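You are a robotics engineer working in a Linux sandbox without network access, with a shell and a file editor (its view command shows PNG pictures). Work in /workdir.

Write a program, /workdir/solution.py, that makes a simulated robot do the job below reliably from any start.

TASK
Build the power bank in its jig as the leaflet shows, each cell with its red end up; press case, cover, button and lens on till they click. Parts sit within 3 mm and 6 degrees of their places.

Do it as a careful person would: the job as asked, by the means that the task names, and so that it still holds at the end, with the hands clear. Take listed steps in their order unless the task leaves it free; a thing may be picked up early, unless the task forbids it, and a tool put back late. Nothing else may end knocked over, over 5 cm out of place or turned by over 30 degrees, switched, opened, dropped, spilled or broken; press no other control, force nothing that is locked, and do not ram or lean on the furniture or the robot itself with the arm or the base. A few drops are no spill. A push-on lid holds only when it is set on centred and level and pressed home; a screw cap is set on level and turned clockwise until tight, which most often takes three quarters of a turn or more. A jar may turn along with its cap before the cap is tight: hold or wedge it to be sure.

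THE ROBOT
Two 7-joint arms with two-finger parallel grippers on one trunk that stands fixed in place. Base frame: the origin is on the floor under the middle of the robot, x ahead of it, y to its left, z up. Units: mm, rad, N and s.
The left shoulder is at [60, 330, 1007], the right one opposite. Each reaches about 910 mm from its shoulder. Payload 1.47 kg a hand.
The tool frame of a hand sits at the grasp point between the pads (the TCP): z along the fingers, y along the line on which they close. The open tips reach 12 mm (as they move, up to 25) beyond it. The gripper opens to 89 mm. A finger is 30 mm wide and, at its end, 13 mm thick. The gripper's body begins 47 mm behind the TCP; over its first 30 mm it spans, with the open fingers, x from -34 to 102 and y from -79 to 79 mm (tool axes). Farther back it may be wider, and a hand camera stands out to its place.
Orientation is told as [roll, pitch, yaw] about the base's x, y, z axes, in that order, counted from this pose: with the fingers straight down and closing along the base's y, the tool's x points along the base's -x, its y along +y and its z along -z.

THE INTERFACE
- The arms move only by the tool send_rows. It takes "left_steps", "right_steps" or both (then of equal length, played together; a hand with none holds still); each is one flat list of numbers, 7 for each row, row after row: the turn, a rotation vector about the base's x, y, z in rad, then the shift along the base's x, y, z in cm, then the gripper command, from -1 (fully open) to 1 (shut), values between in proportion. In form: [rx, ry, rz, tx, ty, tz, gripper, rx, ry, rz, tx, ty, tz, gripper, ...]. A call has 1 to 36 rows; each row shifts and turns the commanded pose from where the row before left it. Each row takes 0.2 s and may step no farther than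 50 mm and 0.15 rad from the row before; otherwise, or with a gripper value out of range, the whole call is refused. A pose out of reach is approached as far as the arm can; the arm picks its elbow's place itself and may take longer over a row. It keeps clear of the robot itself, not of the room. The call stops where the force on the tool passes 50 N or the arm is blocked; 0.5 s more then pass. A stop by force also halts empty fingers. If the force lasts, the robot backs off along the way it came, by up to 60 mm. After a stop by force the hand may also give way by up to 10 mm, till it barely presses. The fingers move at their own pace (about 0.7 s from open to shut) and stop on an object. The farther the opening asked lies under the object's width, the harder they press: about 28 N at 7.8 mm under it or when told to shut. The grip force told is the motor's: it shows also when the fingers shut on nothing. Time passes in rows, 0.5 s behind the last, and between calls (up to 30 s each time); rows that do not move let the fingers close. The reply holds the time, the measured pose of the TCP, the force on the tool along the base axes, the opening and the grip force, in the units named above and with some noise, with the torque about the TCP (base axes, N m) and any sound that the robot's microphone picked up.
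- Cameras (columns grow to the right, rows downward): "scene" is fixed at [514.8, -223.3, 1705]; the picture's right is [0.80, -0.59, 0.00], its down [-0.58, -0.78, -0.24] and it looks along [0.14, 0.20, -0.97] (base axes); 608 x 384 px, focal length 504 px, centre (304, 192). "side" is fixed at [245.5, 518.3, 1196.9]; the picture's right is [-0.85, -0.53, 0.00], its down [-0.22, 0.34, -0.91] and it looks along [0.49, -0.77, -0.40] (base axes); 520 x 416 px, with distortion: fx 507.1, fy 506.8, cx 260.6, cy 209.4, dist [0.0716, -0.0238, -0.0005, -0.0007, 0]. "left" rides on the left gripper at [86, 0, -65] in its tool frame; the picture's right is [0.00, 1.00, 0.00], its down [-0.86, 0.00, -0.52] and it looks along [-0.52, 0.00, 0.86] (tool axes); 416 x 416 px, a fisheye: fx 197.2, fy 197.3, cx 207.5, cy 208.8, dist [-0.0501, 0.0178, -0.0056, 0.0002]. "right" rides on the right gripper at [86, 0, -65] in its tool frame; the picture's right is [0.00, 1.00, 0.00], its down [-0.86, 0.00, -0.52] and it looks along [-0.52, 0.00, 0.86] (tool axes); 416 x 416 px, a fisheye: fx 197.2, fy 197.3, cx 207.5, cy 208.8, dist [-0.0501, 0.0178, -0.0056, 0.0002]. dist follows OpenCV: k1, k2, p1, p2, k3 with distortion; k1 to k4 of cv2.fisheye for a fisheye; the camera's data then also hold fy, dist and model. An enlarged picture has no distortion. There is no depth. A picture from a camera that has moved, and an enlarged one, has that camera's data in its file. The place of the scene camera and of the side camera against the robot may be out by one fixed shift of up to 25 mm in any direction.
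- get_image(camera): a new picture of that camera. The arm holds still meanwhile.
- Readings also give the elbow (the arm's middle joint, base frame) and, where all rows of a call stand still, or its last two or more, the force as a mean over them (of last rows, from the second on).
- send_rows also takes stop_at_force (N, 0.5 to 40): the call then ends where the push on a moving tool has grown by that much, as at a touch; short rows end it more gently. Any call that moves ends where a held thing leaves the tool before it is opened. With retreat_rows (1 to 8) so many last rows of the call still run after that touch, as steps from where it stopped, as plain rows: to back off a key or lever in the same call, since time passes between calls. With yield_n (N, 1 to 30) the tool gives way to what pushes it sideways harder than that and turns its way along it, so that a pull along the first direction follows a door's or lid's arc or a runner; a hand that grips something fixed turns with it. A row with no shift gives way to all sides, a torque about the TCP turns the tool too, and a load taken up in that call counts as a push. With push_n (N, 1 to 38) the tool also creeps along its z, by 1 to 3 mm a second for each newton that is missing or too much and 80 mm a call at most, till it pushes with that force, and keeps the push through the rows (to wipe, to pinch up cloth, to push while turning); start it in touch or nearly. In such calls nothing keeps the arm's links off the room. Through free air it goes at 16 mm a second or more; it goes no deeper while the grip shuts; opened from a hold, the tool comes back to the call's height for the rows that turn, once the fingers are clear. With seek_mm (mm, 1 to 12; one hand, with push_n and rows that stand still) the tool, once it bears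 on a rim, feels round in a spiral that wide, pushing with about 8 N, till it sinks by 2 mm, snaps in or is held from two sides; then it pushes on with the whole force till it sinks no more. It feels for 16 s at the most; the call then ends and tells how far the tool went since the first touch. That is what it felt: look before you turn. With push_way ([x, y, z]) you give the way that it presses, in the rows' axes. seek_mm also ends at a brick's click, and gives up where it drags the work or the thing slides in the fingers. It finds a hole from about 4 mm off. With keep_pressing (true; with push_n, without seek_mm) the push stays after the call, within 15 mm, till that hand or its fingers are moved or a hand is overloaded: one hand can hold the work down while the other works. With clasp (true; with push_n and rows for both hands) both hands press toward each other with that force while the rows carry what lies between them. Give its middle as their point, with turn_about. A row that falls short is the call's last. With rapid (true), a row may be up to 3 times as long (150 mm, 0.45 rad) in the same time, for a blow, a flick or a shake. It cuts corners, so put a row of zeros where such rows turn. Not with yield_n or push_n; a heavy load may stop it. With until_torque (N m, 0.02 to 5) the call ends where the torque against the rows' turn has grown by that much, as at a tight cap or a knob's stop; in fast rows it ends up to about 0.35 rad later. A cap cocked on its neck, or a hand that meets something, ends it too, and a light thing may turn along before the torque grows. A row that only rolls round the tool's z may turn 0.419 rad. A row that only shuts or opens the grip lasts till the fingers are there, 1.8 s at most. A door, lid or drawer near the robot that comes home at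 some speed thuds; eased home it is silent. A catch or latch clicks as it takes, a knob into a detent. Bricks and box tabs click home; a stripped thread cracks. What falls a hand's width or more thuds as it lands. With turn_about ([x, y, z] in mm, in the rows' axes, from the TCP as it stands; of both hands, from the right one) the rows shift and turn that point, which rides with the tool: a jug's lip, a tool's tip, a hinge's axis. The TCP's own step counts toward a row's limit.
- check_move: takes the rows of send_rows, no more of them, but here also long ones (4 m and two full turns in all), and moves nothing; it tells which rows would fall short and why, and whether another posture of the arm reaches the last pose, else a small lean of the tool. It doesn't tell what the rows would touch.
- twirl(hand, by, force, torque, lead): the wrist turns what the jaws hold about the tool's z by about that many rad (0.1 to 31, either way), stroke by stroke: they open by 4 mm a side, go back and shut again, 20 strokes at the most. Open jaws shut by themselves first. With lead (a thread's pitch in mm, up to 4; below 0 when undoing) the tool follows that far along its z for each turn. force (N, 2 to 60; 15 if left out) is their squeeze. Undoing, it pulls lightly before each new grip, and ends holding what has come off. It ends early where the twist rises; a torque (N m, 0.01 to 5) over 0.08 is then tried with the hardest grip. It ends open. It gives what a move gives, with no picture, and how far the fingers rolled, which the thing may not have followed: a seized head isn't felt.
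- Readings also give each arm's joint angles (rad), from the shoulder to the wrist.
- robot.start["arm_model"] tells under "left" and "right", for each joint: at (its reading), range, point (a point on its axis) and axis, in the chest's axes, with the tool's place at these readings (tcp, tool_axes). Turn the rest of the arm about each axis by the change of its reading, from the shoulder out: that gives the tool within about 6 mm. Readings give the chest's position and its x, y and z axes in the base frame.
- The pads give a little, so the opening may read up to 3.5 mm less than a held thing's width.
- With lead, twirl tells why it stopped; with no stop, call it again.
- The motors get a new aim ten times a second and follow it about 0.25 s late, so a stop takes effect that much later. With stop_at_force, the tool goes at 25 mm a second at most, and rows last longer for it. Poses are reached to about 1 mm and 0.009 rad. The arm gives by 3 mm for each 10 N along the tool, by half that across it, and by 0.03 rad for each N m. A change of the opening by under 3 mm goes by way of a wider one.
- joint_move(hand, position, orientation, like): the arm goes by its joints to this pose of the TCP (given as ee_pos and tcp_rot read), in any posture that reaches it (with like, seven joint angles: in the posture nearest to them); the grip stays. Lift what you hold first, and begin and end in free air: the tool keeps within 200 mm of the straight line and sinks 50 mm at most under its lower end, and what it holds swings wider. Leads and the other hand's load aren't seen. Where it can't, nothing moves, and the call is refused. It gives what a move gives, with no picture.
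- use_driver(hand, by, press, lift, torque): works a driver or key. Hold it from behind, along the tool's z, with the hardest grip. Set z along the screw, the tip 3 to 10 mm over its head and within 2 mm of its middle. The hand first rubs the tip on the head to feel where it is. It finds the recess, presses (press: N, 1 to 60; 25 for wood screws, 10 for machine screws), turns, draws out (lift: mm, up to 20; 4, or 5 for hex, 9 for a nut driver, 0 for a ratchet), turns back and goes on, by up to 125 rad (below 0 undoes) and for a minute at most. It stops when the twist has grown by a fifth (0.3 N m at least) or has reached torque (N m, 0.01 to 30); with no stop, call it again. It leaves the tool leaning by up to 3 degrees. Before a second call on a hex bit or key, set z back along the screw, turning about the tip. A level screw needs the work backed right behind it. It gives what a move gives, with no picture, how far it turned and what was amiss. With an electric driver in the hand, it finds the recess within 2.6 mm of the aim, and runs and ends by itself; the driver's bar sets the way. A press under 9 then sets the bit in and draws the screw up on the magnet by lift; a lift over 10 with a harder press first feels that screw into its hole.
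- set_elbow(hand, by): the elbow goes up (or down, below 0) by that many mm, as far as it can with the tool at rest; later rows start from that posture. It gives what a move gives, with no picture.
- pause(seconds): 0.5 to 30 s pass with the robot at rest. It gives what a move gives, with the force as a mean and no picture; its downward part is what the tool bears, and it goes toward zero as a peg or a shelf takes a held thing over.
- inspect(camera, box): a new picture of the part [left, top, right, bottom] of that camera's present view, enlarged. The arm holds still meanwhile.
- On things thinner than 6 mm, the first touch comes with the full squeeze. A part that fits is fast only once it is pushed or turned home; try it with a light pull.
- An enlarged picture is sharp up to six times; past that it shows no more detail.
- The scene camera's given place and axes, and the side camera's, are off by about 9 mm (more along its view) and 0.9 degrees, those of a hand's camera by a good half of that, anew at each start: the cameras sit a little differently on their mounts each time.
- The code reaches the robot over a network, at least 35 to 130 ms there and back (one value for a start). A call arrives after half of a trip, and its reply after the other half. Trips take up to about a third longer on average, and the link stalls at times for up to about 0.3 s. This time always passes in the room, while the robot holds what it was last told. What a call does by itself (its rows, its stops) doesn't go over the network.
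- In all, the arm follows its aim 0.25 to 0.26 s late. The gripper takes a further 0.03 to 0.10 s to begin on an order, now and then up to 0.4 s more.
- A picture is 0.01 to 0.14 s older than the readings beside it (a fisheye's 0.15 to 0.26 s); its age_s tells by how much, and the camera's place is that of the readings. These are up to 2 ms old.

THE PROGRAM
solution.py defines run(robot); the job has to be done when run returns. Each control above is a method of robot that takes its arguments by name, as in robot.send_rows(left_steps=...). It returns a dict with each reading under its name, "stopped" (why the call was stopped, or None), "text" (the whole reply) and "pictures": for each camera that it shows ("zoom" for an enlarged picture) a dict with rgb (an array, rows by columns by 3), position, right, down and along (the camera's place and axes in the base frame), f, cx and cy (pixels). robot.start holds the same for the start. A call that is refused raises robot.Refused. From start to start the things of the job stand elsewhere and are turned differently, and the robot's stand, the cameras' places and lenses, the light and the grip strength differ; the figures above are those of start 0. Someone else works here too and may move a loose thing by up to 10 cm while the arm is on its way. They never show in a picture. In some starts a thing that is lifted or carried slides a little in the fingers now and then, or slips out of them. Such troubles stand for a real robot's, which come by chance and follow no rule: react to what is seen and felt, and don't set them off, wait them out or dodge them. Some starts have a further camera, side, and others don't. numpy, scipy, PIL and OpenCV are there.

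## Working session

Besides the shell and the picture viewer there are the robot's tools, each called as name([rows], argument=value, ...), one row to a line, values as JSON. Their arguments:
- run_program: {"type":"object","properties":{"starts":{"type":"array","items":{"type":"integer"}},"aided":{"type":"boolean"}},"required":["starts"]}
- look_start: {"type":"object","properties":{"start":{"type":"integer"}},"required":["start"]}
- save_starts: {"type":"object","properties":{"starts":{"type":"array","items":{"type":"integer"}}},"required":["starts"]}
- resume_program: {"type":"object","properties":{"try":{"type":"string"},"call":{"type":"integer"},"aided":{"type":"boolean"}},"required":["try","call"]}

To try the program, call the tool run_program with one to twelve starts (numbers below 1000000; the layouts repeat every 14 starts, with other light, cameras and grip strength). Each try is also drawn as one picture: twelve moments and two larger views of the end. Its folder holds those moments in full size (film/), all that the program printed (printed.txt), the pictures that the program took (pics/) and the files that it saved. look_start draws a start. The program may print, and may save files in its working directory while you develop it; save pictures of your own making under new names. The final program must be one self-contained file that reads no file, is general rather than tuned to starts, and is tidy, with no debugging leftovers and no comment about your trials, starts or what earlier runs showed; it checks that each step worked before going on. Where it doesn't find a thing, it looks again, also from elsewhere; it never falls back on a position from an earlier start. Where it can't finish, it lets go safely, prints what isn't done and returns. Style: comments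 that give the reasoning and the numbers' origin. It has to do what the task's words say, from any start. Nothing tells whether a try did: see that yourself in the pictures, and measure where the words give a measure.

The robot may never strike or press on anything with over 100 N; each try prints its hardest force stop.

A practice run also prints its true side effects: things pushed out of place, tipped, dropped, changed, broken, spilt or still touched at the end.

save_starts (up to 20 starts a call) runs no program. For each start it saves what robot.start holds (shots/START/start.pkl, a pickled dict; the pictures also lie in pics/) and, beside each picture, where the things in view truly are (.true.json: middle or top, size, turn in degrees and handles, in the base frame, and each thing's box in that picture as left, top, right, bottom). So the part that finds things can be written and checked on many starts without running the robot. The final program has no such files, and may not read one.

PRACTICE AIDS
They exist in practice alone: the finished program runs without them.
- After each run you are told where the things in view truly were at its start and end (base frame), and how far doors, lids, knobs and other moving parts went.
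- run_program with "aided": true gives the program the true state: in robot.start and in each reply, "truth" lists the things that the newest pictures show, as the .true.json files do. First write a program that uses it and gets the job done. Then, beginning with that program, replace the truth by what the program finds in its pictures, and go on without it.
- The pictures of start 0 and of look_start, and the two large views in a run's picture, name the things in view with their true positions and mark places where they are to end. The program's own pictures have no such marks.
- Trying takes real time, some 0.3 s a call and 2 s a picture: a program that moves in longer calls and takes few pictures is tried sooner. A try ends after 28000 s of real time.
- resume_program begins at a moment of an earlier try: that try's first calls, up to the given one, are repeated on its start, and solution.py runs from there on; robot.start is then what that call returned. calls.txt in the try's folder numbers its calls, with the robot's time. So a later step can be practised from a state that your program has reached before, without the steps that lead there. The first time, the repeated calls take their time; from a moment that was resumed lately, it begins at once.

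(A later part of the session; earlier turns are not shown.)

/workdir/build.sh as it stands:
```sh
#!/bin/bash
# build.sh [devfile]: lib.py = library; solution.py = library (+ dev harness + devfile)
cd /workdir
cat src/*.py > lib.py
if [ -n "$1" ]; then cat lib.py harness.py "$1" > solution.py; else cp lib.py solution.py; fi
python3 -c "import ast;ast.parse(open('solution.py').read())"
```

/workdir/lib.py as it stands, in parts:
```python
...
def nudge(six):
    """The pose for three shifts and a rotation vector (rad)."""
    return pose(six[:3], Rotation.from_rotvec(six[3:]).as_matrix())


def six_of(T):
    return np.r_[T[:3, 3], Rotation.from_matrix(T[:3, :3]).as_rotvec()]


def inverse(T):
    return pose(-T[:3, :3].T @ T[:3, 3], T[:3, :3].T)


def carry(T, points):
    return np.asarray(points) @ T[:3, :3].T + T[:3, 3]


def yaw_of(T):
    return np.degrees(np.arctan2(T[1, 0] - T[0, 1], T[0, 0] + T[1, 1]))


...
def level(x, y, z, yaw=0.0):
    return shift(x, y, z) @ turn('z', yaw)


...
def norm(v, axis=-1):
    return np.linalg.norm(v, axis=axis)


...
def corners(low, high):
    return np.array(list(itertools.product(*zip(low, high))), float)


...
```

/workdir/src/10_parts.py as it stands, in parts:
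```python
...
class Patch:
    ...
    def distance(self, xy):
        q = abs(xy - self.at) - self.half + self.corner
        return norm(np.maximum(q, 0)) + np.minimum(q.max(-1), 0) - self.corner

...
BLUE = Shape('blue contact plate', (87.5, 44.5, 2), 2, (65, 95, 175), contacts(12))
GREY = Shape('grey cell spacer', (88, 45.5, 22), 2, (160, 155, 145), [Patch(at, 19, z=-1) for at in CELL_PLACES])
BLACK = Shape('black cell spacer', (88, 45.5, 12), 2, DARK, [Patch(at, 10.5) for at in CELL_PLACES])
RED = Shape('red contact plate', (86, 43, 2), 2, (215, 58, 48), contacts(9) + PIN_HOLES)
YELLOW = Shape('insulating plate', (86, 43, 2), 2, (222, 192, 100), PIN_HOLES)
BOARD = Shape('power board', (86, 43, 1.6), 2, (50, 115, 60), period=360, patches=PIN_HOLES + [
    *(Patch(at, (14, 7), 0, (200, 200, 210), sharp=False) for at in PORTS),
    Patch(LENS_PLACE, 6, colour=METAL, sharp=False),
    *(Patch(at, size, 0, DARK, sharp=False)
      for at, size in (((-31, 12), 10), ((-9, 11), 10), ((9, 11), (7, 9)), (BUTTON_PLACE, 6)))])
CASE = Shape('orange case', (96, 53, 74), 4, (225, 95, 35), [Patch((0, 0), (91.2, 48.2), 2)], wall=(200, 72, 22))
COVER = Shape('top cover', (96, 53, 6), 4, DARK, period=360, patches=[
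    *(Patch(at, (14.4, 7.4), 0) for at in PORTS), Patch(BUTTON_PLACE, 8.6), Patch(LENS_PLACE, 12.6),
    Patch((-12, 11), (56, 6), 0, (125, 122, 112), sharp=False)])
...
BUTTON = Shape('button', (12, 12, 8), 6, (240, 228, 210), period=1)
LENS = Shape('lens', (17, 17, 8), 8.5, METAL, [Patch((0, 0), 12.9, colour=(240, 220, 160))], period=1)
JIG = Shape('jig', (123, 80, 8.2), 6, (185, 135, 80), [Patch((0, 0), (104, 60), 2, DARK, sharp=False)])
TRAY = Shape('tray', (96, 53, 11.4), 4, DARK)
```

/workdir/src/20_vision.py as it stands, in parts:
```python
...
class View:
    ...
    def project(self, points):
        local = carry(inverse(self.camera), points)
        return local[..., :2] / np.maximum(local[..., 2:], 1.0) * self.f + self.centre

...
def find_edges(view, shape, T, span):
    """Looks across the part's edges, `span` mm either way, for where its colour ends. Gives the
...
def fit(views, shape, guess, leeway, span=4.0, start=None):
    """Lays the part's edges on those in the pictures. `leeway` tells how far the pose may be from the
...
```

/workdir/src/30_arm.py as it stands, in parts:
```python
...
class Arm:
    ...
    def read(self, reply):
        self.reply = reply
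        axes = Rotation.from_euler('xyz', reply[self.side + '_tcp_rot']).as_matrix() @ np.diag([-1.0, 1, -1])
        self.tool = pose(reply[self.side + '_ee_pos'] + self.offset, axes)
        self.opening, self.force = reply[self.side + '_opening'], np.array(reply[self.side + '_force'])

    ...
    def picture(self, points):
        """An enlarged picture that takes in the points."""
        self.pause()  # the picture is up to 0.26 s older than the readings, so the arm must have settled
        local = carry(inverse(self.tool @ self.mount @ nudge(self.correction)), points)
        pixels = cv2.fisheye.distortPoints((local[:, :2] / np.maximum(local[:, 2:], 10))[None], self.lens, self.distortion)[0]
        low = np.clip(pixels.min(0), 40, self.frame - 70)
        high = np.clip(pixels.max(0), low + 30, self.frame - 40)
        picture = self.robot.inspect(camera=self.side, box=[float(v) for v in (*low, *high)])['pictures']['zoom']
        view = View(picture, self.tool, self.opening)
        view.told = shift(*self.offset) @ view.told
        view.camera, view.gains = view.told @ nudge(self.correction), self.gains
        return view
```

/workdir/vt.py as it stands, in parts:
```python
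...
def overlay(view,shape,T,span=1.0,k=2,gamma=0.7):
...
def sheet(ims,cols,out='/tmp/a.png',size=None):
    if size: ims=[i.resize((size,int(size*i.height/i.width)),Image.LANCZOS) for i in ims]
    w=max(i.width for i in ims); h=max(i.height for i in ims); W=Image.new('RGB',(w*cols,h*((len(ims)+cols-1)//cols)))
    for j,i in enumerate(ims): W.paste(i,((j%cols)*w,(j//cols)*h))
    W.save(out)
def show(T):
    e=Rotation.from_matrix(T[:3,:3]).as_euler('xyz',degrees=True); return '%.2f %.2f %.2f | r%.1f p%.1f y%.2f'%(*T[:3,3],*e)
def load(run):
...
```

View /tmp/a.png

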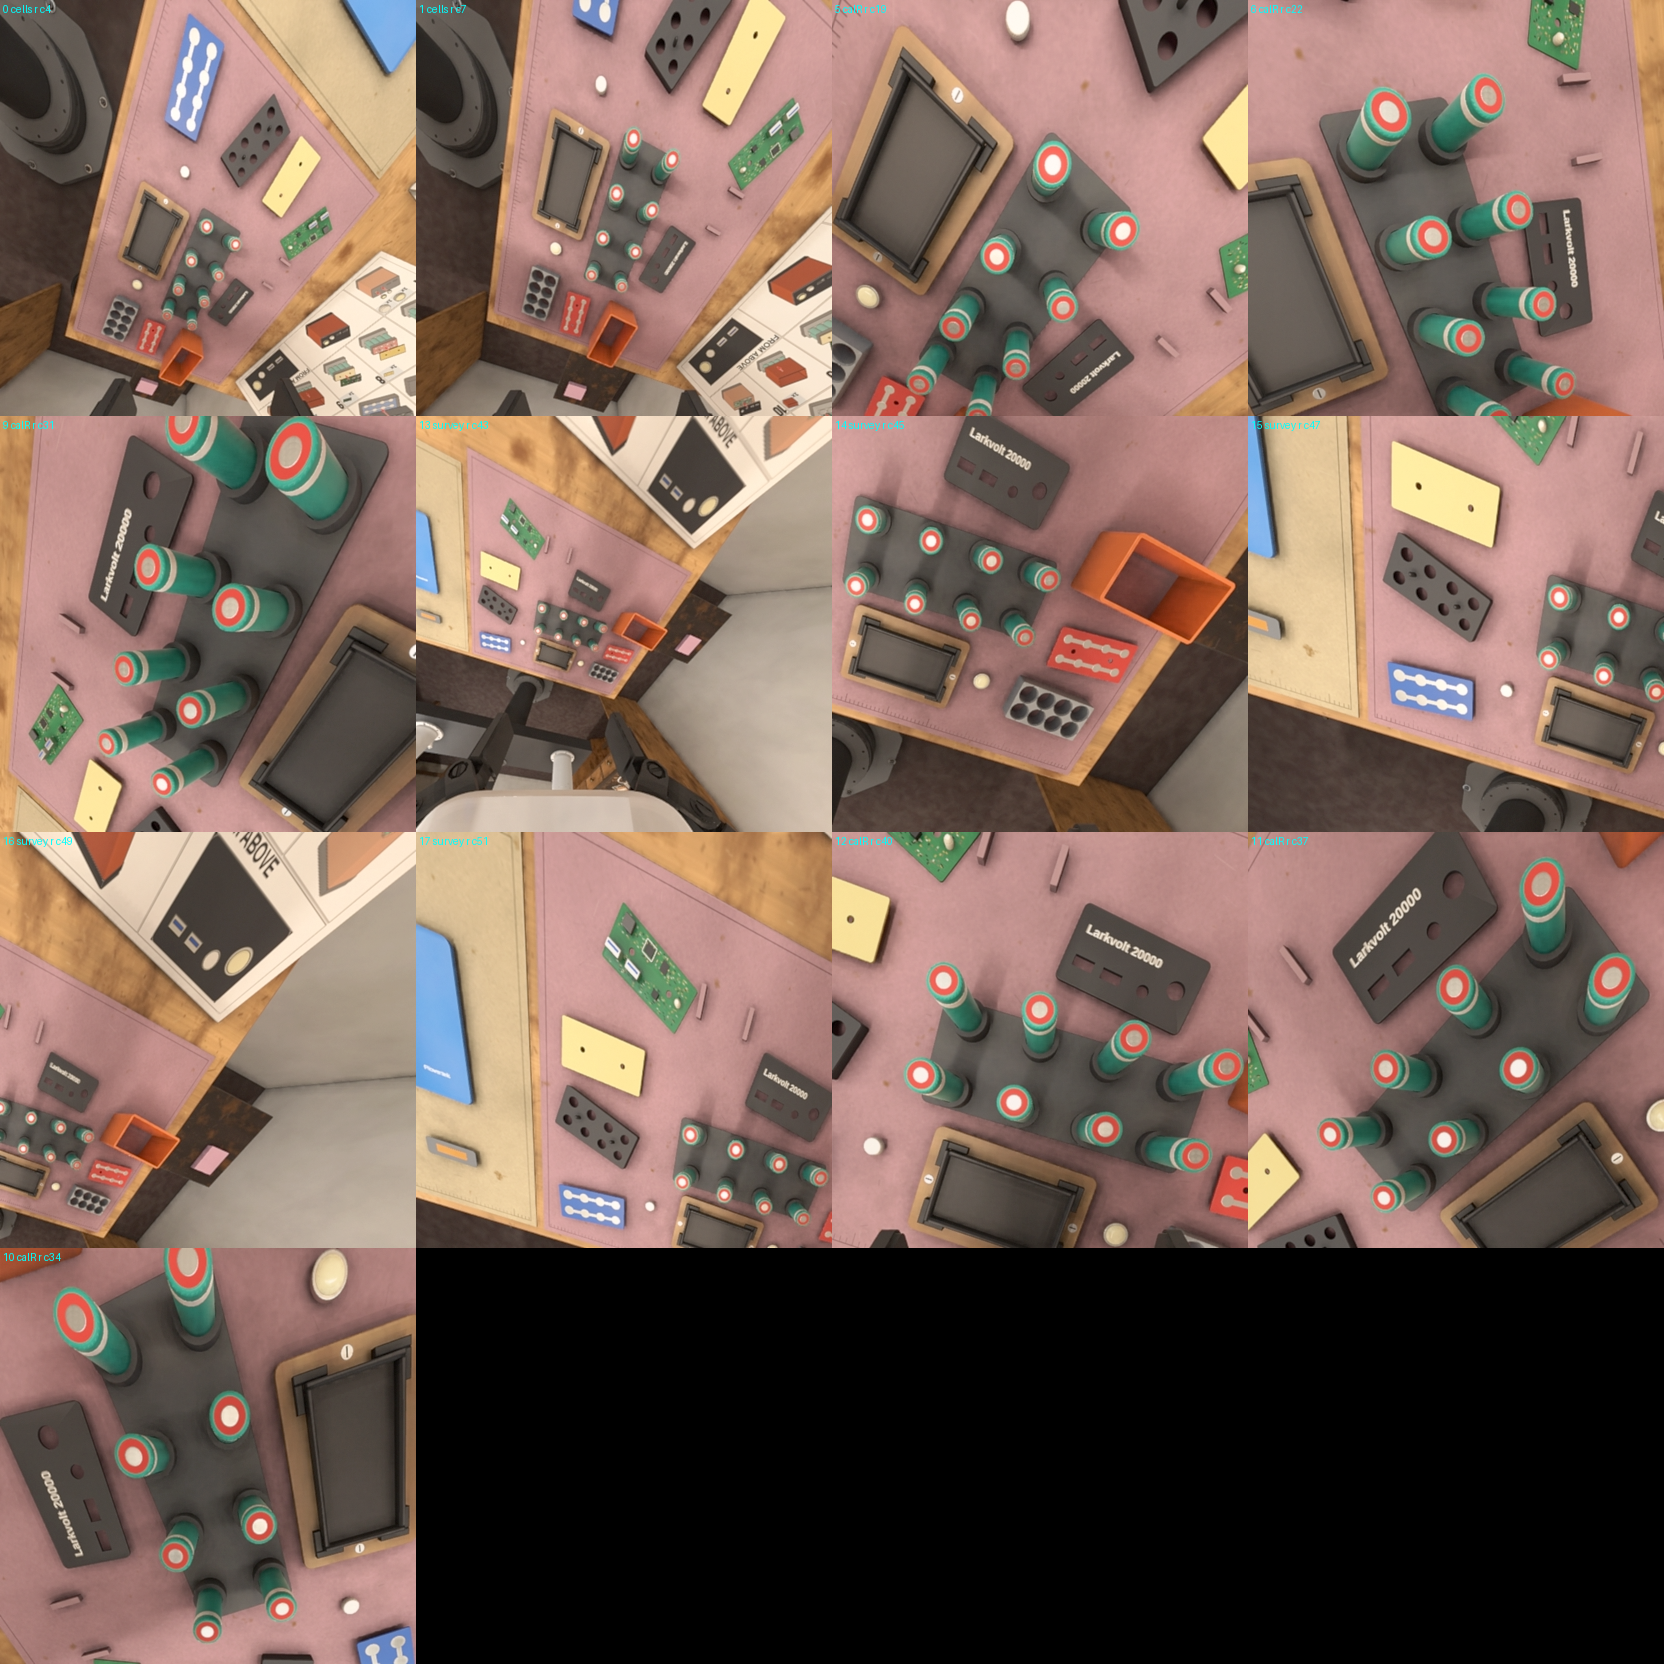

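```bash
cd /workdir; python3 - <<'EOF'
s=open('src/30_arm.py').read()
old=s[s.index("        pixels = cv2.fisheye.distortPoints"):s.index("        picture = self.robot.inspect")]
new='''        flat = np.clip(local[:, :2] / np.maximum(local[:, 2:], 10), -1.5, 1.5)
        # The picture takes in the undistorted corners of the box, so the box is the one inside them.
        bent = cv2.fisheye.distortPoints(corners(flat.min(0), flat.max(0))[None], self.lens, self.distortion)[0]
        low = np.minimum((bent[:2, 0].max(), bent[::2, 1].max()), self.frame - 50)
        high = np.maximum((bent[2:, 0].min(), bent[1::2, 1].min()), low + 30)
'''
s=s.replace(old,new)
open('src/30_arm.py','w').write(s)
EOF
./build.sh; cat > t3.py <<'EOF'
from vt import *
V=load(9)
def dims(sh,vs,T,extra=None):
    T,q=fit(vs,sh,T,(6,6,6,15,10,10))
    print('==',sh.name,vs[0].side,show(T),'q %.2f'%q,' singles:',[ (inverse(T)@fit([v],sh,T,(6,6,6,15,10,10),2)[0])[:3,3].round(2).tolist() for v in vs])
    rows=[];ys=[];names={}
    for v in vs:
        e=find_edges(v,sh,T,1.0)
        if not e: continue
        P,px,ac,w=e
        idx=[np.argmin(norm(sh.points[:,:2]-p[:2])) for p in P]; N=sh.normals[idx]; outer=sh.outer[idx]
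        f=lambda T,P:((v.project(carry(T,P))-px)*ac).sum(1); m=f(T,P)
        J=np.stack([(f(T@nudge(1e-4*r),P)-m)/1e-4 for r in np.eye(6)],1); dn=(f(T,P+1e-3*N)-m)/1e-3; dz=(f(T,P+(0,0,1e-3))-m)/1e-3
        eye=carry(inverse(T),v.camera[:3,3])
        for i in range(len(P)):
            if w[i]<0.25 or abs(m[i])>0.9: continue
            d={}
            ax='x' if abs(N[i,0])>0.99 else 'y' if abs(N[i,1])>0.99 else 'c'
            if outer[i]:
                wl=P[i,2]<-sh.height+1e-6 and sh.height>0
                d['out_'+ax]=dn[i]; 
                if wl: d['wall_z']=dz[i]
            else:
                k=np.argmin([abs(p.distance(P[i,:2])) if p.sharp else 99 for p in sh.patches]); p=sh.patches[k]; nm='p%.1f'%(2*p.half[0])
                d[nm+'_'+ax+'_grow']=-dn[i]
                far=((eye-P[i])@N[i])>0
                d[nm+('_zfar' if far else '_znear')]=dz[i]
                if sh in(COVER,BOARD): d[f'k{k}_dx']=dn[i]*N[i,0]; d[f'k{k}_dy']=dn[i]*N[i,1]
                elif p.at[0]: d['pitch%']=dn[i]*(N[i,:2]@p.at)/100
            for k in d: names.setdefault(k,len(names))
            rows.append((J[i],d)); ys.append(-m[i])
    A=np.zeros((len(rows),6+len(names)))
    for i,(j,d) in enumerate(rows):
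        A[i,:6]=j
        for k in d: A[i,6+names[k]]=d[k]
    ys=np.array(ys); wt=np.ones(len(ys))
    for _ in range(4):
        x=np.linalg.solve(A.T@(A*wt[:,None])+0.02*np.eye(A.shape[1]),A.T@(wt*ys)); r=ys-A@x; wt=1/(1+(r/0.15)**2)
    print('   rms %.2f->%.2f'%(ys.std(),r.std()),'z %.2f'%(T[2,3]+x[2]),{k:round(x[6+i],2) for k,i in sorted(names.items())})
    return T
if __name__=='__main__':
  ims=[]
  for n,sh,c,yaw in [('blue',BLUE,(573,61,746),-84),('grey',GREY,(593,-289,759.3),-92),('black',BLACK,(672,61,749.3),-107),('red',RED,(663,-306,746),-85),('yellow',YELLOW,(743,60,746),-90),('board',BOARD,(825,23,739),-112),('case',CASE,(738,-300,811.3),-94),('cover',COVER,(777,-152,743.3),-95),('jig',JIG,(588.5,-120.5,745.3),-90),('jig',TRAY,(588.5,-120.5,756.7),-90),('lens',LENS,(588,-205,745),0),('button',BUTTON,(590,-35,745),0)]:
    for side in ('right','left'):
        vs=[v for v in V if v.tag==n and v.side==side]
        if vs:
            T=dims(sh,vs,level(*c,yaw)); ims.append(overlay(vs[1],sh,T))
  sheet([ims[i] for i in (1,2,8,10)],2); sheet(ims[-2:],2,'/tmp/b.png',size=600)
EOF
python3 t3.py
```

```text
== blue contact plate left 572.41 60.01 744.30 | r-0.0 p-0.0 y-84.30 q 0.95  singles: [[-0.1, 0.09, -0.62], [0.04, 0.25, -0.46], [0.01, -0.14, -0.39], [0.19, 0.1, -0.31]]
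   rms 0.19->0.08 z 744.57 {'out_c': np.float64(-0.22), 'out_x': np.float64(-0.11), 'out_y': np.float64(-0.08), 'p12.0_c_grow': np.float64(-0.12), 'p12.0_x_grow': np.float64(-0.13), 'p12.0_y_grow': np.float64(-0.14), 'p12.0_zfar': np.float64(0.2), 'p12.0_znear': np.float64(-0.66), 'pitch%': np.float64(-0.21), 'wall_z': np.float64(1.21)}
== grey cell spacer right 593.18 -289.47 758.15 | r0.3 p0.2 y-91.95 q 0.70  singles: [[-0.21, 0.15, 0.17], [0.19, -0.4, 0.83], [0.23, 0.39, 0.57], [-0.03, -0.43, 0.51]]
   rms 0.35->0.28 z 758.83 {'out_c': np.float64(-0.18), 'out_x': np.float64(0.04), 'out_y': np.float64(-0.21), 'p19.0_c_grow': np.float64(0.39), 'p19.0_x_grow': np.float64(0.22), 'p19.0_y_grow': np.float64(0.3), 'p19.0_zfar': np.float64(-1.55), 'p19.0_znear': np.float64(-0.08), 'pitch%': np.float64(0.31), 'wall_z': np.float64(-1.11)}
== black cell spacer left 671.42 60.18 747.01 | r0.1 p-0.1 y-107.73 q 0.87  singles: [[-0.25, 0.06, 0.46], [-0.34, -0.68, 1.22], [0.3, 0.01, 0.17], [-0.04, -0.04, 0.32]]
   rms 0.28->0.22 z 746.94 {'out_c': np.float64(0.02), 'out_x': np.float64(0.21), 'out_y': np.float64(-0.12), 'p10.5_c_grow': np.float64(0.16), 'p10.5_x_grow': np.float64(0.18), 'p10.5_y_grow': np.float64(0.11), 'p10.5_zfar': np.float64(0.12), 'p10.5_znear': np.float64(0.25), 'pitch%': np.float64(-0.12), 'wall_z': np.float64(-1.39)}
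== red contact plate right 663.02 -306.29 744.99 | r0.1 p-0.2 y-84.93 q 0.93  singles: [[-0.17, -0.01, -0.41], [0.06, 0.19, -0.5], [0.11, -0.06, -0.34], [-0.01, 0.17, -0.13]]
   rms 0.15->0.10 z 745.07 {'out_c': np.float64(-0.2), 'out_x': np.float64(-0.05), 'out_y': np.float64(-0.03), 'p5.0_c_grow': np.float64(-0.07), 'p5.0_zfar': np.float64(0.19), 'p5.0_znear': np.float64(0.35), 'p9.0_c_grow': np.float64(-0.1), 'p9.0_x_grow': np.float64(-0.08), 'p9.0_y_grow': np.float64(-0.11), 'p9.0_zfar': np.float64(0.27), 'p9.0_znear': np.float64(-0.5), 'pitch%': np.float64(-0.07), 'wall_z': np.float64(1.85)}
== insulating plate left 742.79 59.52 744.79 | r-0.2 p0.0 y-90.56 q 0.88  singles: [[-0.05, 0.03, -0.59], [-0.21, 0.39, -0.44], [0.34, -0.1, -0.29], [0.51, 0.83, -1.13]]
   rms 0.28->0.21 z 744.85 {'out_c': np.float64(-0.19), 'out_x': np.float64(-0.16), 'out_y': np.float64(-0.01), 'p5.0_c_grow': np.float64(-0.15), 'p5.0_zfar': np.float64(-0.07), 'p5.0_znear': np.float64(0.34), 'pitch%': np.float64(-0.21), 'wall_z': np.float64(1.62)}
== power board left 824.45 22.83 738.34 | r-1.3 p0.1 y-112.65 q 0.83  singles: [[-0.0, 0.69, -1.32], [-0.21, 0.23, -1.48], [0.34, 0.16, -1.32], [-0.17, 1.12, -1.9]]
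   rms 0.29->0.22 z 737.74 {'k0_dx': np.float64(0.11), 'k0_dy': np.float64(0.29), 'k1_dx': np.float64(-0.02), 'k1_dy': np.float64(0.22), 'out_c': np.float64(-0.3), 'out_x': np.float64(-0.17), 'out_y': np.float64(-0.02), 'p5.0_c_grow': np.float64(-0.08), 'p5.0_zfar': np.float64(-0.9), 'p5.0_znear': np.float64(0.19), 'wall_z': np.float64(1.64)}
== orange case right 738.94 -300.29 809.83 | r0.0 p-0.8 y-94.23 q 0.59  singles: [[1.12, 0.73, -1.12], [0.48, 0.91, -1.61], [0.11, -1.01, -1.97], [-0.21, 1.32, -0.59]]
   rms 0.42->0.24 z 810.38 {'out_c': np.float64(-0.19), 'out_x': np.float64(-0.16), 'out_y': np.float64(-0.07), 'p91.2_c_grow': np.float64(-0.89), 'p91.2_x_grow': np.float64(-0.79), 'p91.2_y_grow': np.float64(-0.84), 'p91.2_zfar': np.float64(0.67), 'p91.2_znear': np.float64(-0.27), 'wall_z': np.float64(1.29)}
== top cover right 777.30 -152.27 742.64 | r-0.4 p-0.4 y-95.48 q 0.80  singles: [[0.07, -0.15, 0.35], [-0.6, 0.26, -1.56], [0.22, 0.07, 0.26], [0.02, -0.13, 0.29]]
   rms 0.26->0.23 z 742.45 {'k0_dx': np.float64(-0.05), 'k0_dy': np.float64(-0.27), 'k1_dx': np.float64(-0.08), 'k1_dy': np.float64(-0.3), 'k2_dx': np.float64(-0.06), 'k2_dy': np.float64(0.13), 'k3_dx': np.float64(-0.08), 'k3_dy': np.float64(0.08), 'out_c': np.float64(-0.12), 'out_x': np.float64(0.03), 'out_y': np.float64(-0.02), 'p12.6_c_grow': np.float64(0.04), 'p12.6_x_grow': np.float64(-0.01), 'p12.6_y_grow': np.float64(0.07), 'p12.6_zfar': np.float64(0.55), 'p12.6_znear': np.float64(0.41), 'p14.4_c_grow': np.float64(-0.26), 'p14.4_x_grow': np.float64(0.06), 'p14.4_y_grow': np.float64(0.12), 'p14.4_zfar': np.float64(0.34), 'p14.4_znear': np.float64(0.32), 'p8.6_c_grow': np.float64(0.05), 'p8.6_x_grow': np.float64(0.03), 'p8.6_y_grow': np.float64(0.06), 'p8.6_zfar': np.float64(0.43), 'p8.6_znear': np.float64(0.44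), 'wall_z': np.float64(-0.46)}
== jig right 592.02 -118.33 745.13 | r0.1 p-0.3 y-90.33 q 0.75  singles: [[-0.16, -0.18, 0.15], [-0.1, 0.8, -0.08], [0.1, 0.32, 0.45], [0.34, -0.78, 0.51]]
   rms 0.34->0.30 z 744.50 {'out_c': np.float64(0.29), 'out_x': np.float64(0.34), 'out_y': np.float64(0.24), 'wall_z': np.float64(1.71)}
== jig left 591.46 -118.74 744.32 | r0.4 p-0.2 y-90.45 q 0.89  singles: [[0.02, 0.03, 0.13], [-0.34, -0.13, 0.64], [0.18, 0.14, 0.14], [-0.12, -0.59, 0.19]]
   rms 0.25->0.16 z 743.83 {'out_c': np.float64(0.19), 'out_x': np.float64(0.19), 'out_y': np.float64(0.17), 'wall_z': np.float64(-0.84)}
== tray right 592.39 -120.25 755.28 | r-9.7 p3.7 y-87.94 q 0.40  singles: [[-0.41, 0.68, 1.3], [-0.41, 2.31, -4.46], [1.61, -0.14, 1.19], [-1.17, 0.26, -0.57]]
   rms 0.42->0.42 z 755.59 {'out_c': np.float64(-0.13), 'out_x': np.float64(-0.27), 'out_y': np.float64(-0.28), 'wall_z': np.float64(-1.12)}
== tray left 588.94 -120.85 757.90 | r1.0 p1.3 y-90.38 q 0.39  singles: [[-1.47, -0.64, 3.9], [-1.56, -2.51, 7.99], [-1.47, -0.1, 1.44], [-0.57, -3.82, 3.4]]
   rms 0.27->0.27 z 758.59 {'out_c': np.float64(-0.33), 'out_x': np.float64(-0.42), 'out_y': np.float64(-0.41), 'wall_z': np.float64(0.09)}
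== lens right 583.26 -202.82 746.01 | r9.3 p8.0 y-0.28 q 0.09  singles: [[-0.3, -0.79, -0.58], [-0.17, -0.87, -0.02], [0.23, 0.46, -0.3], [-0.27, -2.36, 1.13]]
   rms 0.45->0.42 z 746.83 {'out_c': np.float64(0.25), 'out_x': np.float64(0.44), 'p12.9_c_grow': np.float64(0.31), 'p12.9_x_grow': np.float64(0.86), 'p12.9_zfar': np.float64(0.31), 'p12.9_znear': np.float64(-0.02)}
== button right 590.00 -35.00 745.00 | r0.0 p0.0 y0.00 q 0.00  singles: [[0.0, 0.0, 0.0], [0.0, 0.0, 0.0], [0.0, 0.0, 0.0], [0.0, 0.0, 0.0]]
   rms nan->nan z 745.00 {}
numpy/_core/_methods.py:222: RuntimeWarning: Degrees of freedom <= 0 for slice
  ret = _var(a, axis=axis, dtype=dtype, out=out, ddof=ddof,
numpy/_core/_methods.py:180: RuntimeWarning: invalid value encountered in divide
  arrmean = um.true_divide(arrmean, div, out=arrmean,
numpy/_core/_methods.py:214: RuntimeWarning: invalid value encountered in scalar divide
  ret = ret.dtype.type(ret / rcount)
```

View /tmp/a.png

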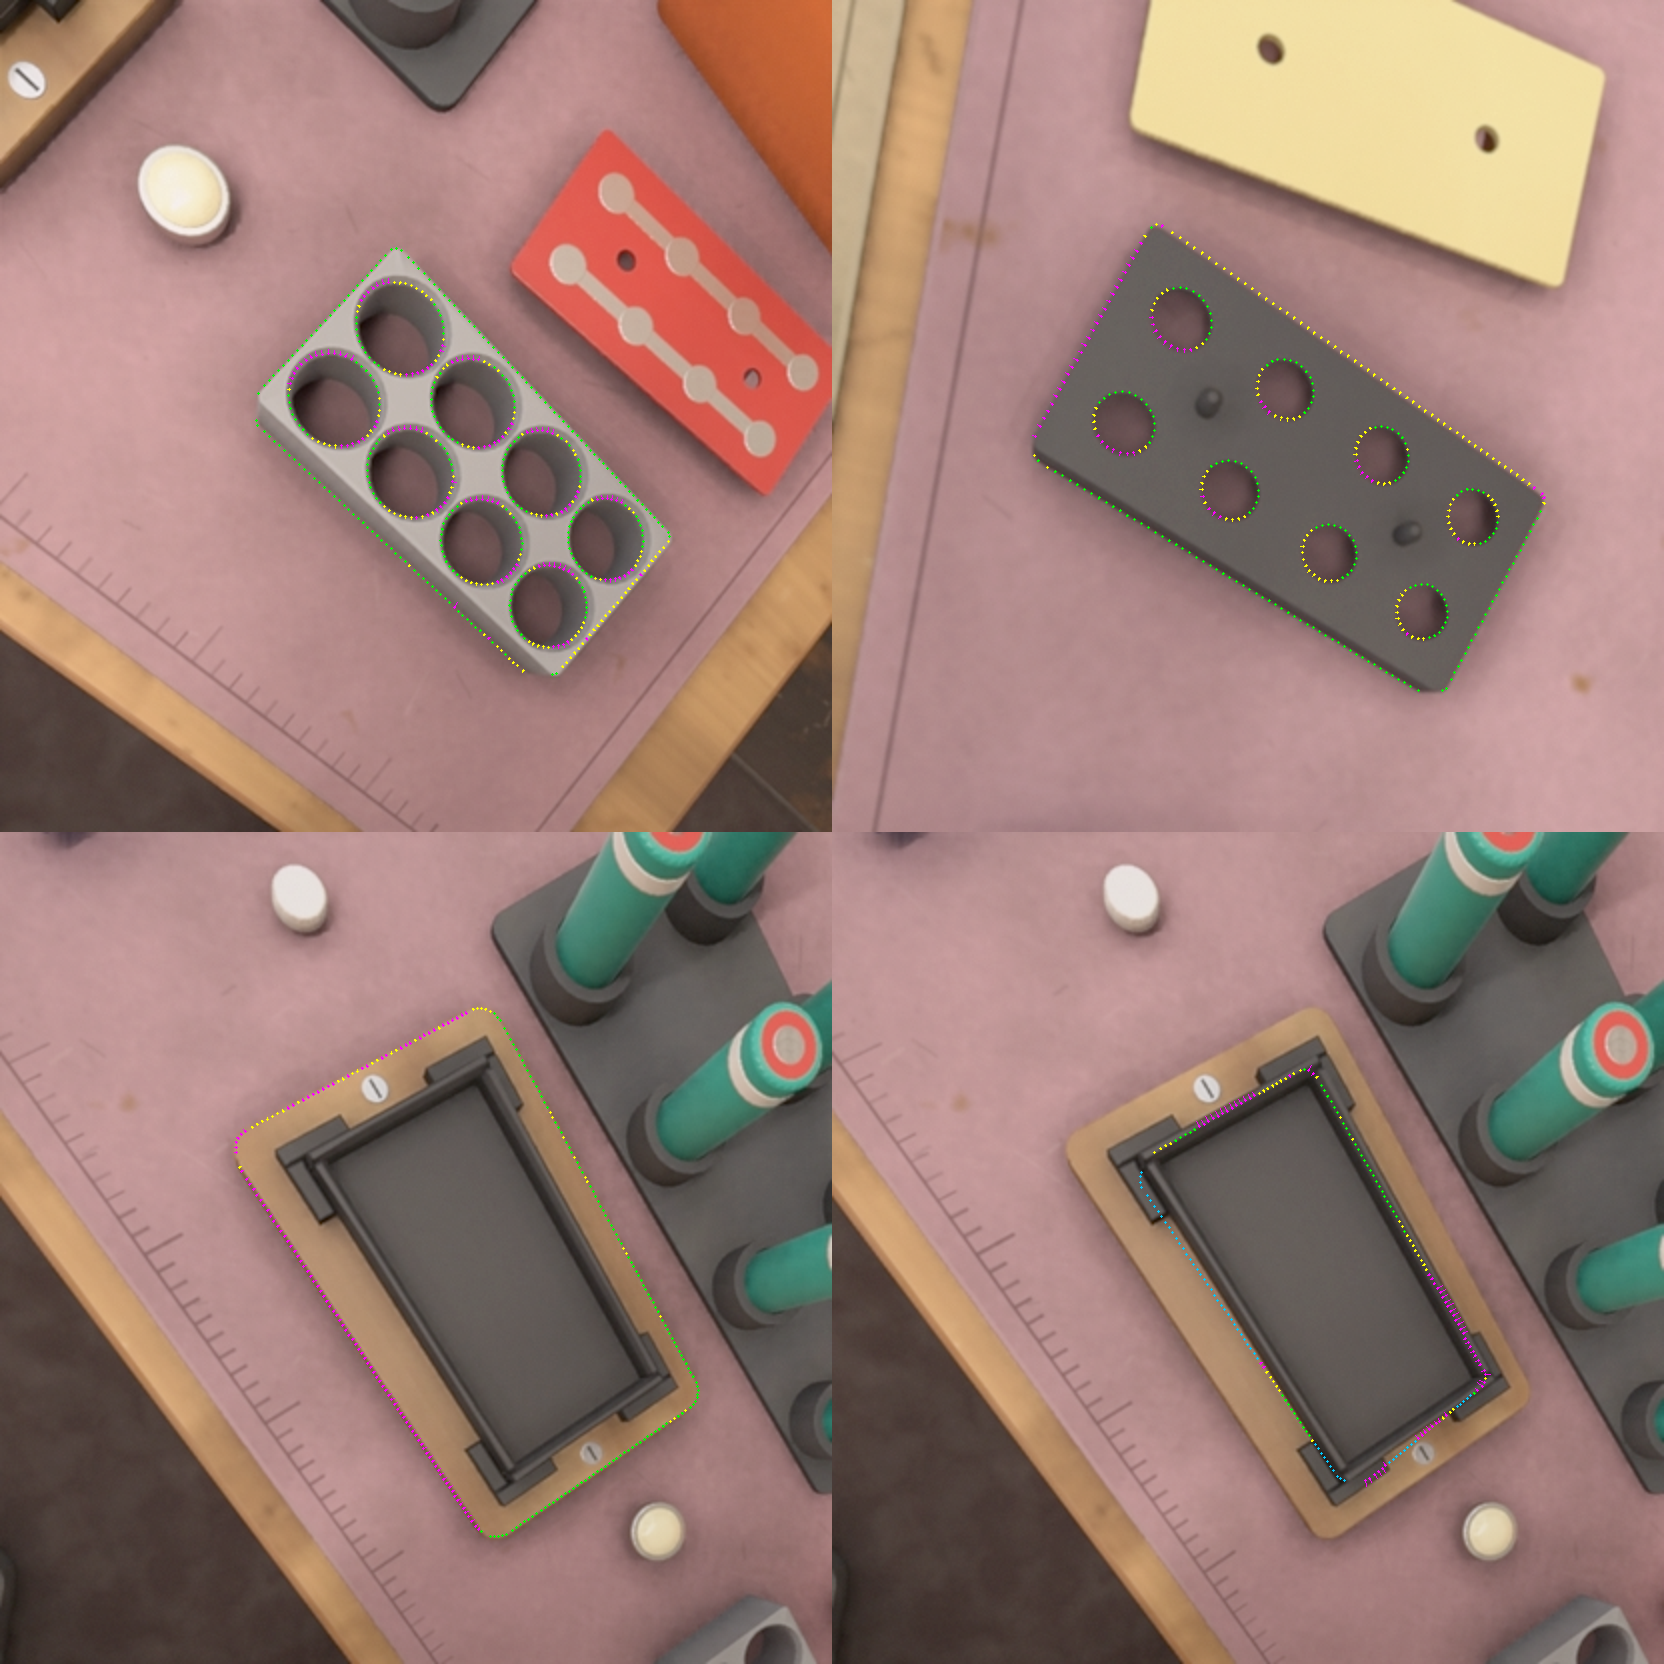

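```bash
cd /workdir; cat > t4.py <<'EOF'
from vt import *
import re
V=load(9)
mv={}
for l in open('runs/009_start0/moves.txt'):
    c=int(l.split()[0]); a=re.findall(r'\[([^\]]*)\]',l); mv[c]=(np.fromstring(a[0],sep=' ')+np.fromstring(a[1],sep=' '),a[3],l.split()[1])
for side in('right','left'):
    M=np.array([six_of(inverse(v.tool)@v.told)[:3] for v in V if v.side==side]); print(side,M.mean(0),M.std(0))
BLUE.height=RED.height=YELLOW.height=BOARD.height=0.4
for n,sh,c,yaw in [('blue',BLUE,(573,61,746),-84),('black',BLACK,(672,61,749.3),-107),('red',RED,(663,-306,746),-85),('yellow',YELLOW,(743,60,746),-90),('board',BOARD,(825,23,739),-112),('cover',COVER,(777,-152,743.3),-95),('jig',JIG,(592,-118.5,745.3),-90)]:
    for side in ('right','left'):
        vs=[v for v in V if v.tag==n and v.side==side]
        if not vs: continue
        T,q=fit(vs,sh,level(*c,yaw),(6,6,6,15,10,10)); print(n,side,show(T))
        for v in vs:
            T1,q=fit([v],sh,T,(3,3,.01,.01,.01,3),2); m=mv[v.call-2]
            print('   ',v.id,(T1-T)[:2,3],'%.2f'%(yaw_of(T1)-yaw_of(T)),'q%.2f'%q,'moved in pause',v.tool[:3,3]-m[0],'mount',(inverse(v.tool)@v.told)[:3,3],m[1])
EOF
python3 t4.py
```

```text
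right [ 86.42   0.   -64.56] [0.23 0.25 0.14]
left [ 86.22   0.03 -64.05] [0.46 0.52 0.17]
blue left 572.41 60.00 744.30 | r0.0 p-0.0 y-84.29
    58 [-0.01  0.05] 0.01 q1.00 moved in pause [ 0.1 -0.1  0.1] mount [ 86.57   0.18 -63.97] 0.475, 0.567, -0.091, 1.569, 0.054, 1.011, -2.21
    59 [0.11 0.02] 0.06 q1.00 moved in pause [ 0.2 -0.1  0.2] mount [ 86.07   0.96 -64.05] 0.641, -0.01, -0.199, 2.571, 0.258, 0.056, -0.993
    60 [-0.05 -0.01] -0.00 q1.00 moved in pause [-0.1  0.1  0.1] mount [ 85.95  -0.04 -63.73] 0.829, 0.353, -0.307, 1.922, 0.138, 0.883, 0.667
    61 [-0.04 -0.04] -0.07 q1.00 moved in pause [0.1 0.  0. ] mount [ 86.42  -0.81 -64.21] 1.127, 0.173, -0.534, 2.353, 0.152, 0.117, 2.087
black left 671.42 60.18 747.01 | r0.1 p-0.1 y-107.73
    62 [0.02 0.03] -0.02 q0.94 moved in pause [-0.1 -0.1 -0.1] mount [ 86.34  -0.33 -63.76] 0.649, 0.998, -0.37, 0.876, 0.325, 1.312, 2.035
    63 [-0.28  0.28] -0.03 q0.96 moved in pause [ 0.  -0.3  0. ] mount [ 85.55  -0.44 -64.47] 0.717, 0.241, -0.234, 2.244, 0.079, 0.14, 0.712
    64 [-0.02 -0.2 ] -0.02 q0.91 moved in pause [-0.1  0.1  0.1] mount [ 86.5    0.48 -64.07] 0.314, 0.634, 0.059, 1.463, -0.044, 1.047, -0.73
    65 [0.14 0.02] -0.05 q0.81 moved in pause [0. 0. 0.] mount [ 86.94   0.66 -64.16] -0.003, 0.421, 0.339, 1.984, -0.272, 0.244, -1.988
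red right 663.04 -306.29 745.03 | r-0.2 p-0.1 y-84.92
    22 [-0.09  0.13] 0.01 q1.00 moved in pause [0.3 0.1 0.7] mount [ 86.14  -0.33 -64.53] 0.855, 1.131, -1.3, 1.349, 1.073, 1.433, 1.662
    23 [ 0.01 -0.06] -0.01 q1.00 moved in pause [0.2 0.  0.1] mount [ 86.47  -0.41 -64.38] 1.63, 0.768, -1.52, 2.349, 1.436, 0.609, -0.199
    24 [ 0.02 -0.11] 0.03 q0.91 moved in pause [-0.1  0.1  0.1] mount [ 86.83   0.3  -64.67] 0.883, 0.791, -1.154, 1.747, 0.789, 1.154, -1.251
    25 [0.1  0.05] -0.03 q1.00 moved in pause [-0.  -0.1  0. ] mount [ 86.29   0.23 -64.4 ] 0.871, 0.367, -0.892, 2.175, 0.944, 0.319, -2.896
yellow left 742.77 59.44 744.75 | r-0.1 p0.1 y-90.54
    66 [-0.32  0.13] 0.06 q1.00 moved in pause [ 0.  -0.   0.4] mount [ 86.95   0.16 -63.98] 0.185, 1.012, 0.265, 0.859, -0.236, 1.121, -2.077
    67 [0.06 0.32] 0.08 q1.00 moved in pause [0.1 0.  0. ] mount [ 85.91   0.58 -64.36] 0.258, 0.417, 0.063, 1.969, 0.04, 0.236, -0.803
    68 [-0.01 -0.27] -0.04 q1.00 moved in pause [-0.   0.2  0.2] mount [ 85.76   0.07 -63.9 ] 0.539, 0.944, -0.225, 0.951, 0.194, 1.264, 0.668
    69 [ 0.05 -0.08] -0.00 q1.00 moved in pause [ 0.1  0.1 -0. ] mount [ 86.4   -1.   -64.13] 0.881, 0.663, -0.503, 1.646, 0.553, 0.422, 1.813
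board left 824.51 22.90 737.60 | r0.4 p-0.1 y-112.72
    70 [ 0.1  -0.12] -0.01 q0.99 moved in pause [ 0.1  0.1 -0.2] mount [ 86.54  -0.82 -64.17] 0.635, 1.136, -0.482, 0.747, 0.485, 0.899, 2.004
    71 [-0.13  0.22] 0.05 q0.99 moved in pause [ 0.  -0.1 -0.1] mount [ 85.49  -0.49 -64.24] 0.621, 0.7, -0.229, 1.524, 0.234, 0.414, 0.613
    72 [-0.17 -0.34] 0.05 q0.96 moved in pause [0. 0. 0.] mount [ 86.34   0.43 -63.93] 0.281, 1.038, 0.065, 0.792, -0.044, 1.136, -0.759
    73 [0.15 0.11] -0.05 q0.82 moved in pause [ 0.1  0.2 -0. ] mount [ 86.85   0.2  -63.85] 0.131, 0.948, 0.311, 1.091, -0.321, 0.616, -2.011
cover right 777.30 -152.27 742.64 | r-0.4 p-0.4 y-95.48
    30 [-0.04  0.  ] 0.07 q0.84 moved in pause [ 0.1 -0.1  0.3] mount [ 86.09  -0.12 -64.65] 0.728, 1.244, -1.204, 0.867, 1.143, 1.354, 1.778
    31 [-0.08  0.11] -0.02 q0.75 moved in pause [ 0.  -0.1  0.1] mount [ 86.28  -0.19 -64.59] 1.314, 0.904, -1.216, 1.838, 1.335, 0.703, -0.042
    32 [ 0.13 -0.15] 0.11 q0.91 moved in pause [0.  0.1 0.1] mount [ 86.61   0.49 -64.46] 0.559, 1.152, -0.941, 0.826, 0.834, 1.45, -1.025
    33 [0.04 0.05] -0.11 q0.76 moved in pause [-0.2 -0.1  0. ] mount [ 86.25   0.47 -64.57] 0.798, 0.787, -0.791, 1.581, 0.99, 0.588, -2.77
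jig right 592.02 -118.33 745.13 | r0.1 p-0.3 y-90.33
    34 [-0.15  0.  ] -0.02 q1.00 moved in pause [0.1 0.1 0. ] mount [ 86.38   0.17 -64.53] 0.986, 0.745, -0.911, 1.59, 0.637, 1.127, -2.55
    35 [-0.11  0.31] 0.01 q0.71 moved in pause [0. 0. 0.] mount [ 86.44   0.11 -64.36] 2.021, 0.295, -1.621, 2.501, 1.141, 0.269, -1.656
    36 [ 0.27 -0.14] 0.06 q0.99 moved in pause [ 0.  -0.1  0.1] mount [ 86.52  -0.21 -64.63] 1.541, 0.885, -1.368, 1.894, 0.939, 1.211, 0.159
    37 [ 0.07 -0.28] -0.17 q0.71 moved in pause [0. 0. 0.] mount [ 86.35  -0.24 -64.63] 1.899, 0.988, -1.539, 2.246, 1.531, 0.806, 1.234
jig left 591.46 -118.74 744.32 | r0.4 p-0.2 y-90.45
    54 [-0.03 -0.03] -0.01 q1.00 moved in pause [0.1 0.2 0.1] mount [ 85.85  -0.33 -63.91] 1.101, 1.042, -0.695, 0.932, 0.614, 1.248, 1.927
    55 [-0.01  0.35] 0.07 q1.00 moved in pause [ 0.   0.1 -0.2] mount [ 85.73   0.06 -64.  ] 1.319, 0.36, -0.529, 2.115, 0.48, 0.215, 0.412
    56 [ 0.08 -0.15] -0.02 q1.00 moved in pause [-0.2  0.  -0.1] mount [ 86.53   0.21 -64.15] 0.843, 0.754, -0.288, 1.288, 0.218, 1.126, -0.866
    57 [-0.46  0.09] -0.09 q0.98 moved in pause [ 0.   0.  -0.2] mount [ 87.2    0.67 -64.12] 0.607, 0.466, 0.028, 1.88, 0.082, 0.274, -2.243
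```

```bash
cd /workdir; cat > t5.py <<'EOF'
from vt import *
V=load(9)
for side in('right','left'):
    vs=[v for v in V if v.side==side]
    A=np.vstack([np.c_[v.told[:3,:3],np.eye(3)] for v in vs]); b=np.concatenate([v.told[:3,3]-v.tool[:3,3] for v in vs])
    x=np.linalg.lstsq(A,b,rcond=None)[0]; r=(b-A@x).reshape(-1,3); print(side,'lever',x[:3],'d',x[3:],'res',r.std(0))
    Rm=Rotation.from_matrix([v.tool[:3,:3].T@v.told[:3,:3] for v in vs]); m=Rm.mean(); e=(Rm*m.inv()).as_rotvec(); print('  rot res mrad (tool)',e.std(0)*1e3)
    eb=np.array([v.tool[:3,:3]@ee for v,ee in zip(vs,e)]); print('  in base',eb.mean(0)*1e3,eb.std(0)*1e3)
    A=np.vstack([np.c_[v.tool[:3,:3],np.eye(3)] for v in vs]); x=np.linalg.lstsq(A,eb.ravel(),rcond=None)[0]; print('  ',x*1e3,(eb.ravel()-A@x).std()*1e3)
    print((r[:14]).T)
EOF
python3 t5.py
```

```text
right lever [   0.01  -40.38 -100.18] d [ 0.27 -0.01 -0.23] res [0.15 0.13 0.17]
  rot res mrad (tool) [1.72 1.46 0.76]
  in base [-1.88  0.75 -0.36] [0.68 0.68 0.72]
   [ 0.28  0.44  0.17 -2.03  0.78 -0.21] 0.6296238015237494
[[-0.23 -0.23  0.07 -0.02 -0.12 -0.2  -0.08  0.18 -0.27  0.12  0.17 -0.09 -0.19  0.02]
 [-0.02  0.19 -0.27 -0.09  0.02  0.09 -0.2   0.12 -0.14  0.18 -0.07  0.08 -0.25  0.04]
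 [ 0.22  0.11  0.    0.14  0.16  0.04  0.06 -0.11 -0.03 -0.25 -0.36 -0.05  0.09 -0.03]]
left lever [   0.03  -40.29 -100.26] d [-0.38 -0.33 -1.06] res [0.15 0.14 0.18]
  rot res mrad (tool) [1.54 1.79 0.83]
  in base [-2.08  0.31 -0.59] [0.67 0.77 0.65]
   [ 0.48 -0.06  0.99 -2.44  0.47  0.31] 0.6360608999114925
[[ 0.29  0.1   0.15 -0.16 -0.24  0.21  0.04 -0.04  0.    0.18  0.15 -0.2   0.04 -0.05]
 [ 0.06 -0.14  0.09  0.06 -0.11  0.08  0.1  -0.01 -0.26 -0.22 -0.08  0.04  0.07 -0.25]
 [-0.1  -0.13 -0.32  0.2   0.07  0.28  0.25 -0.08  0.18  0.04  0.04 -0.18 -0.18 -0.29]]
```

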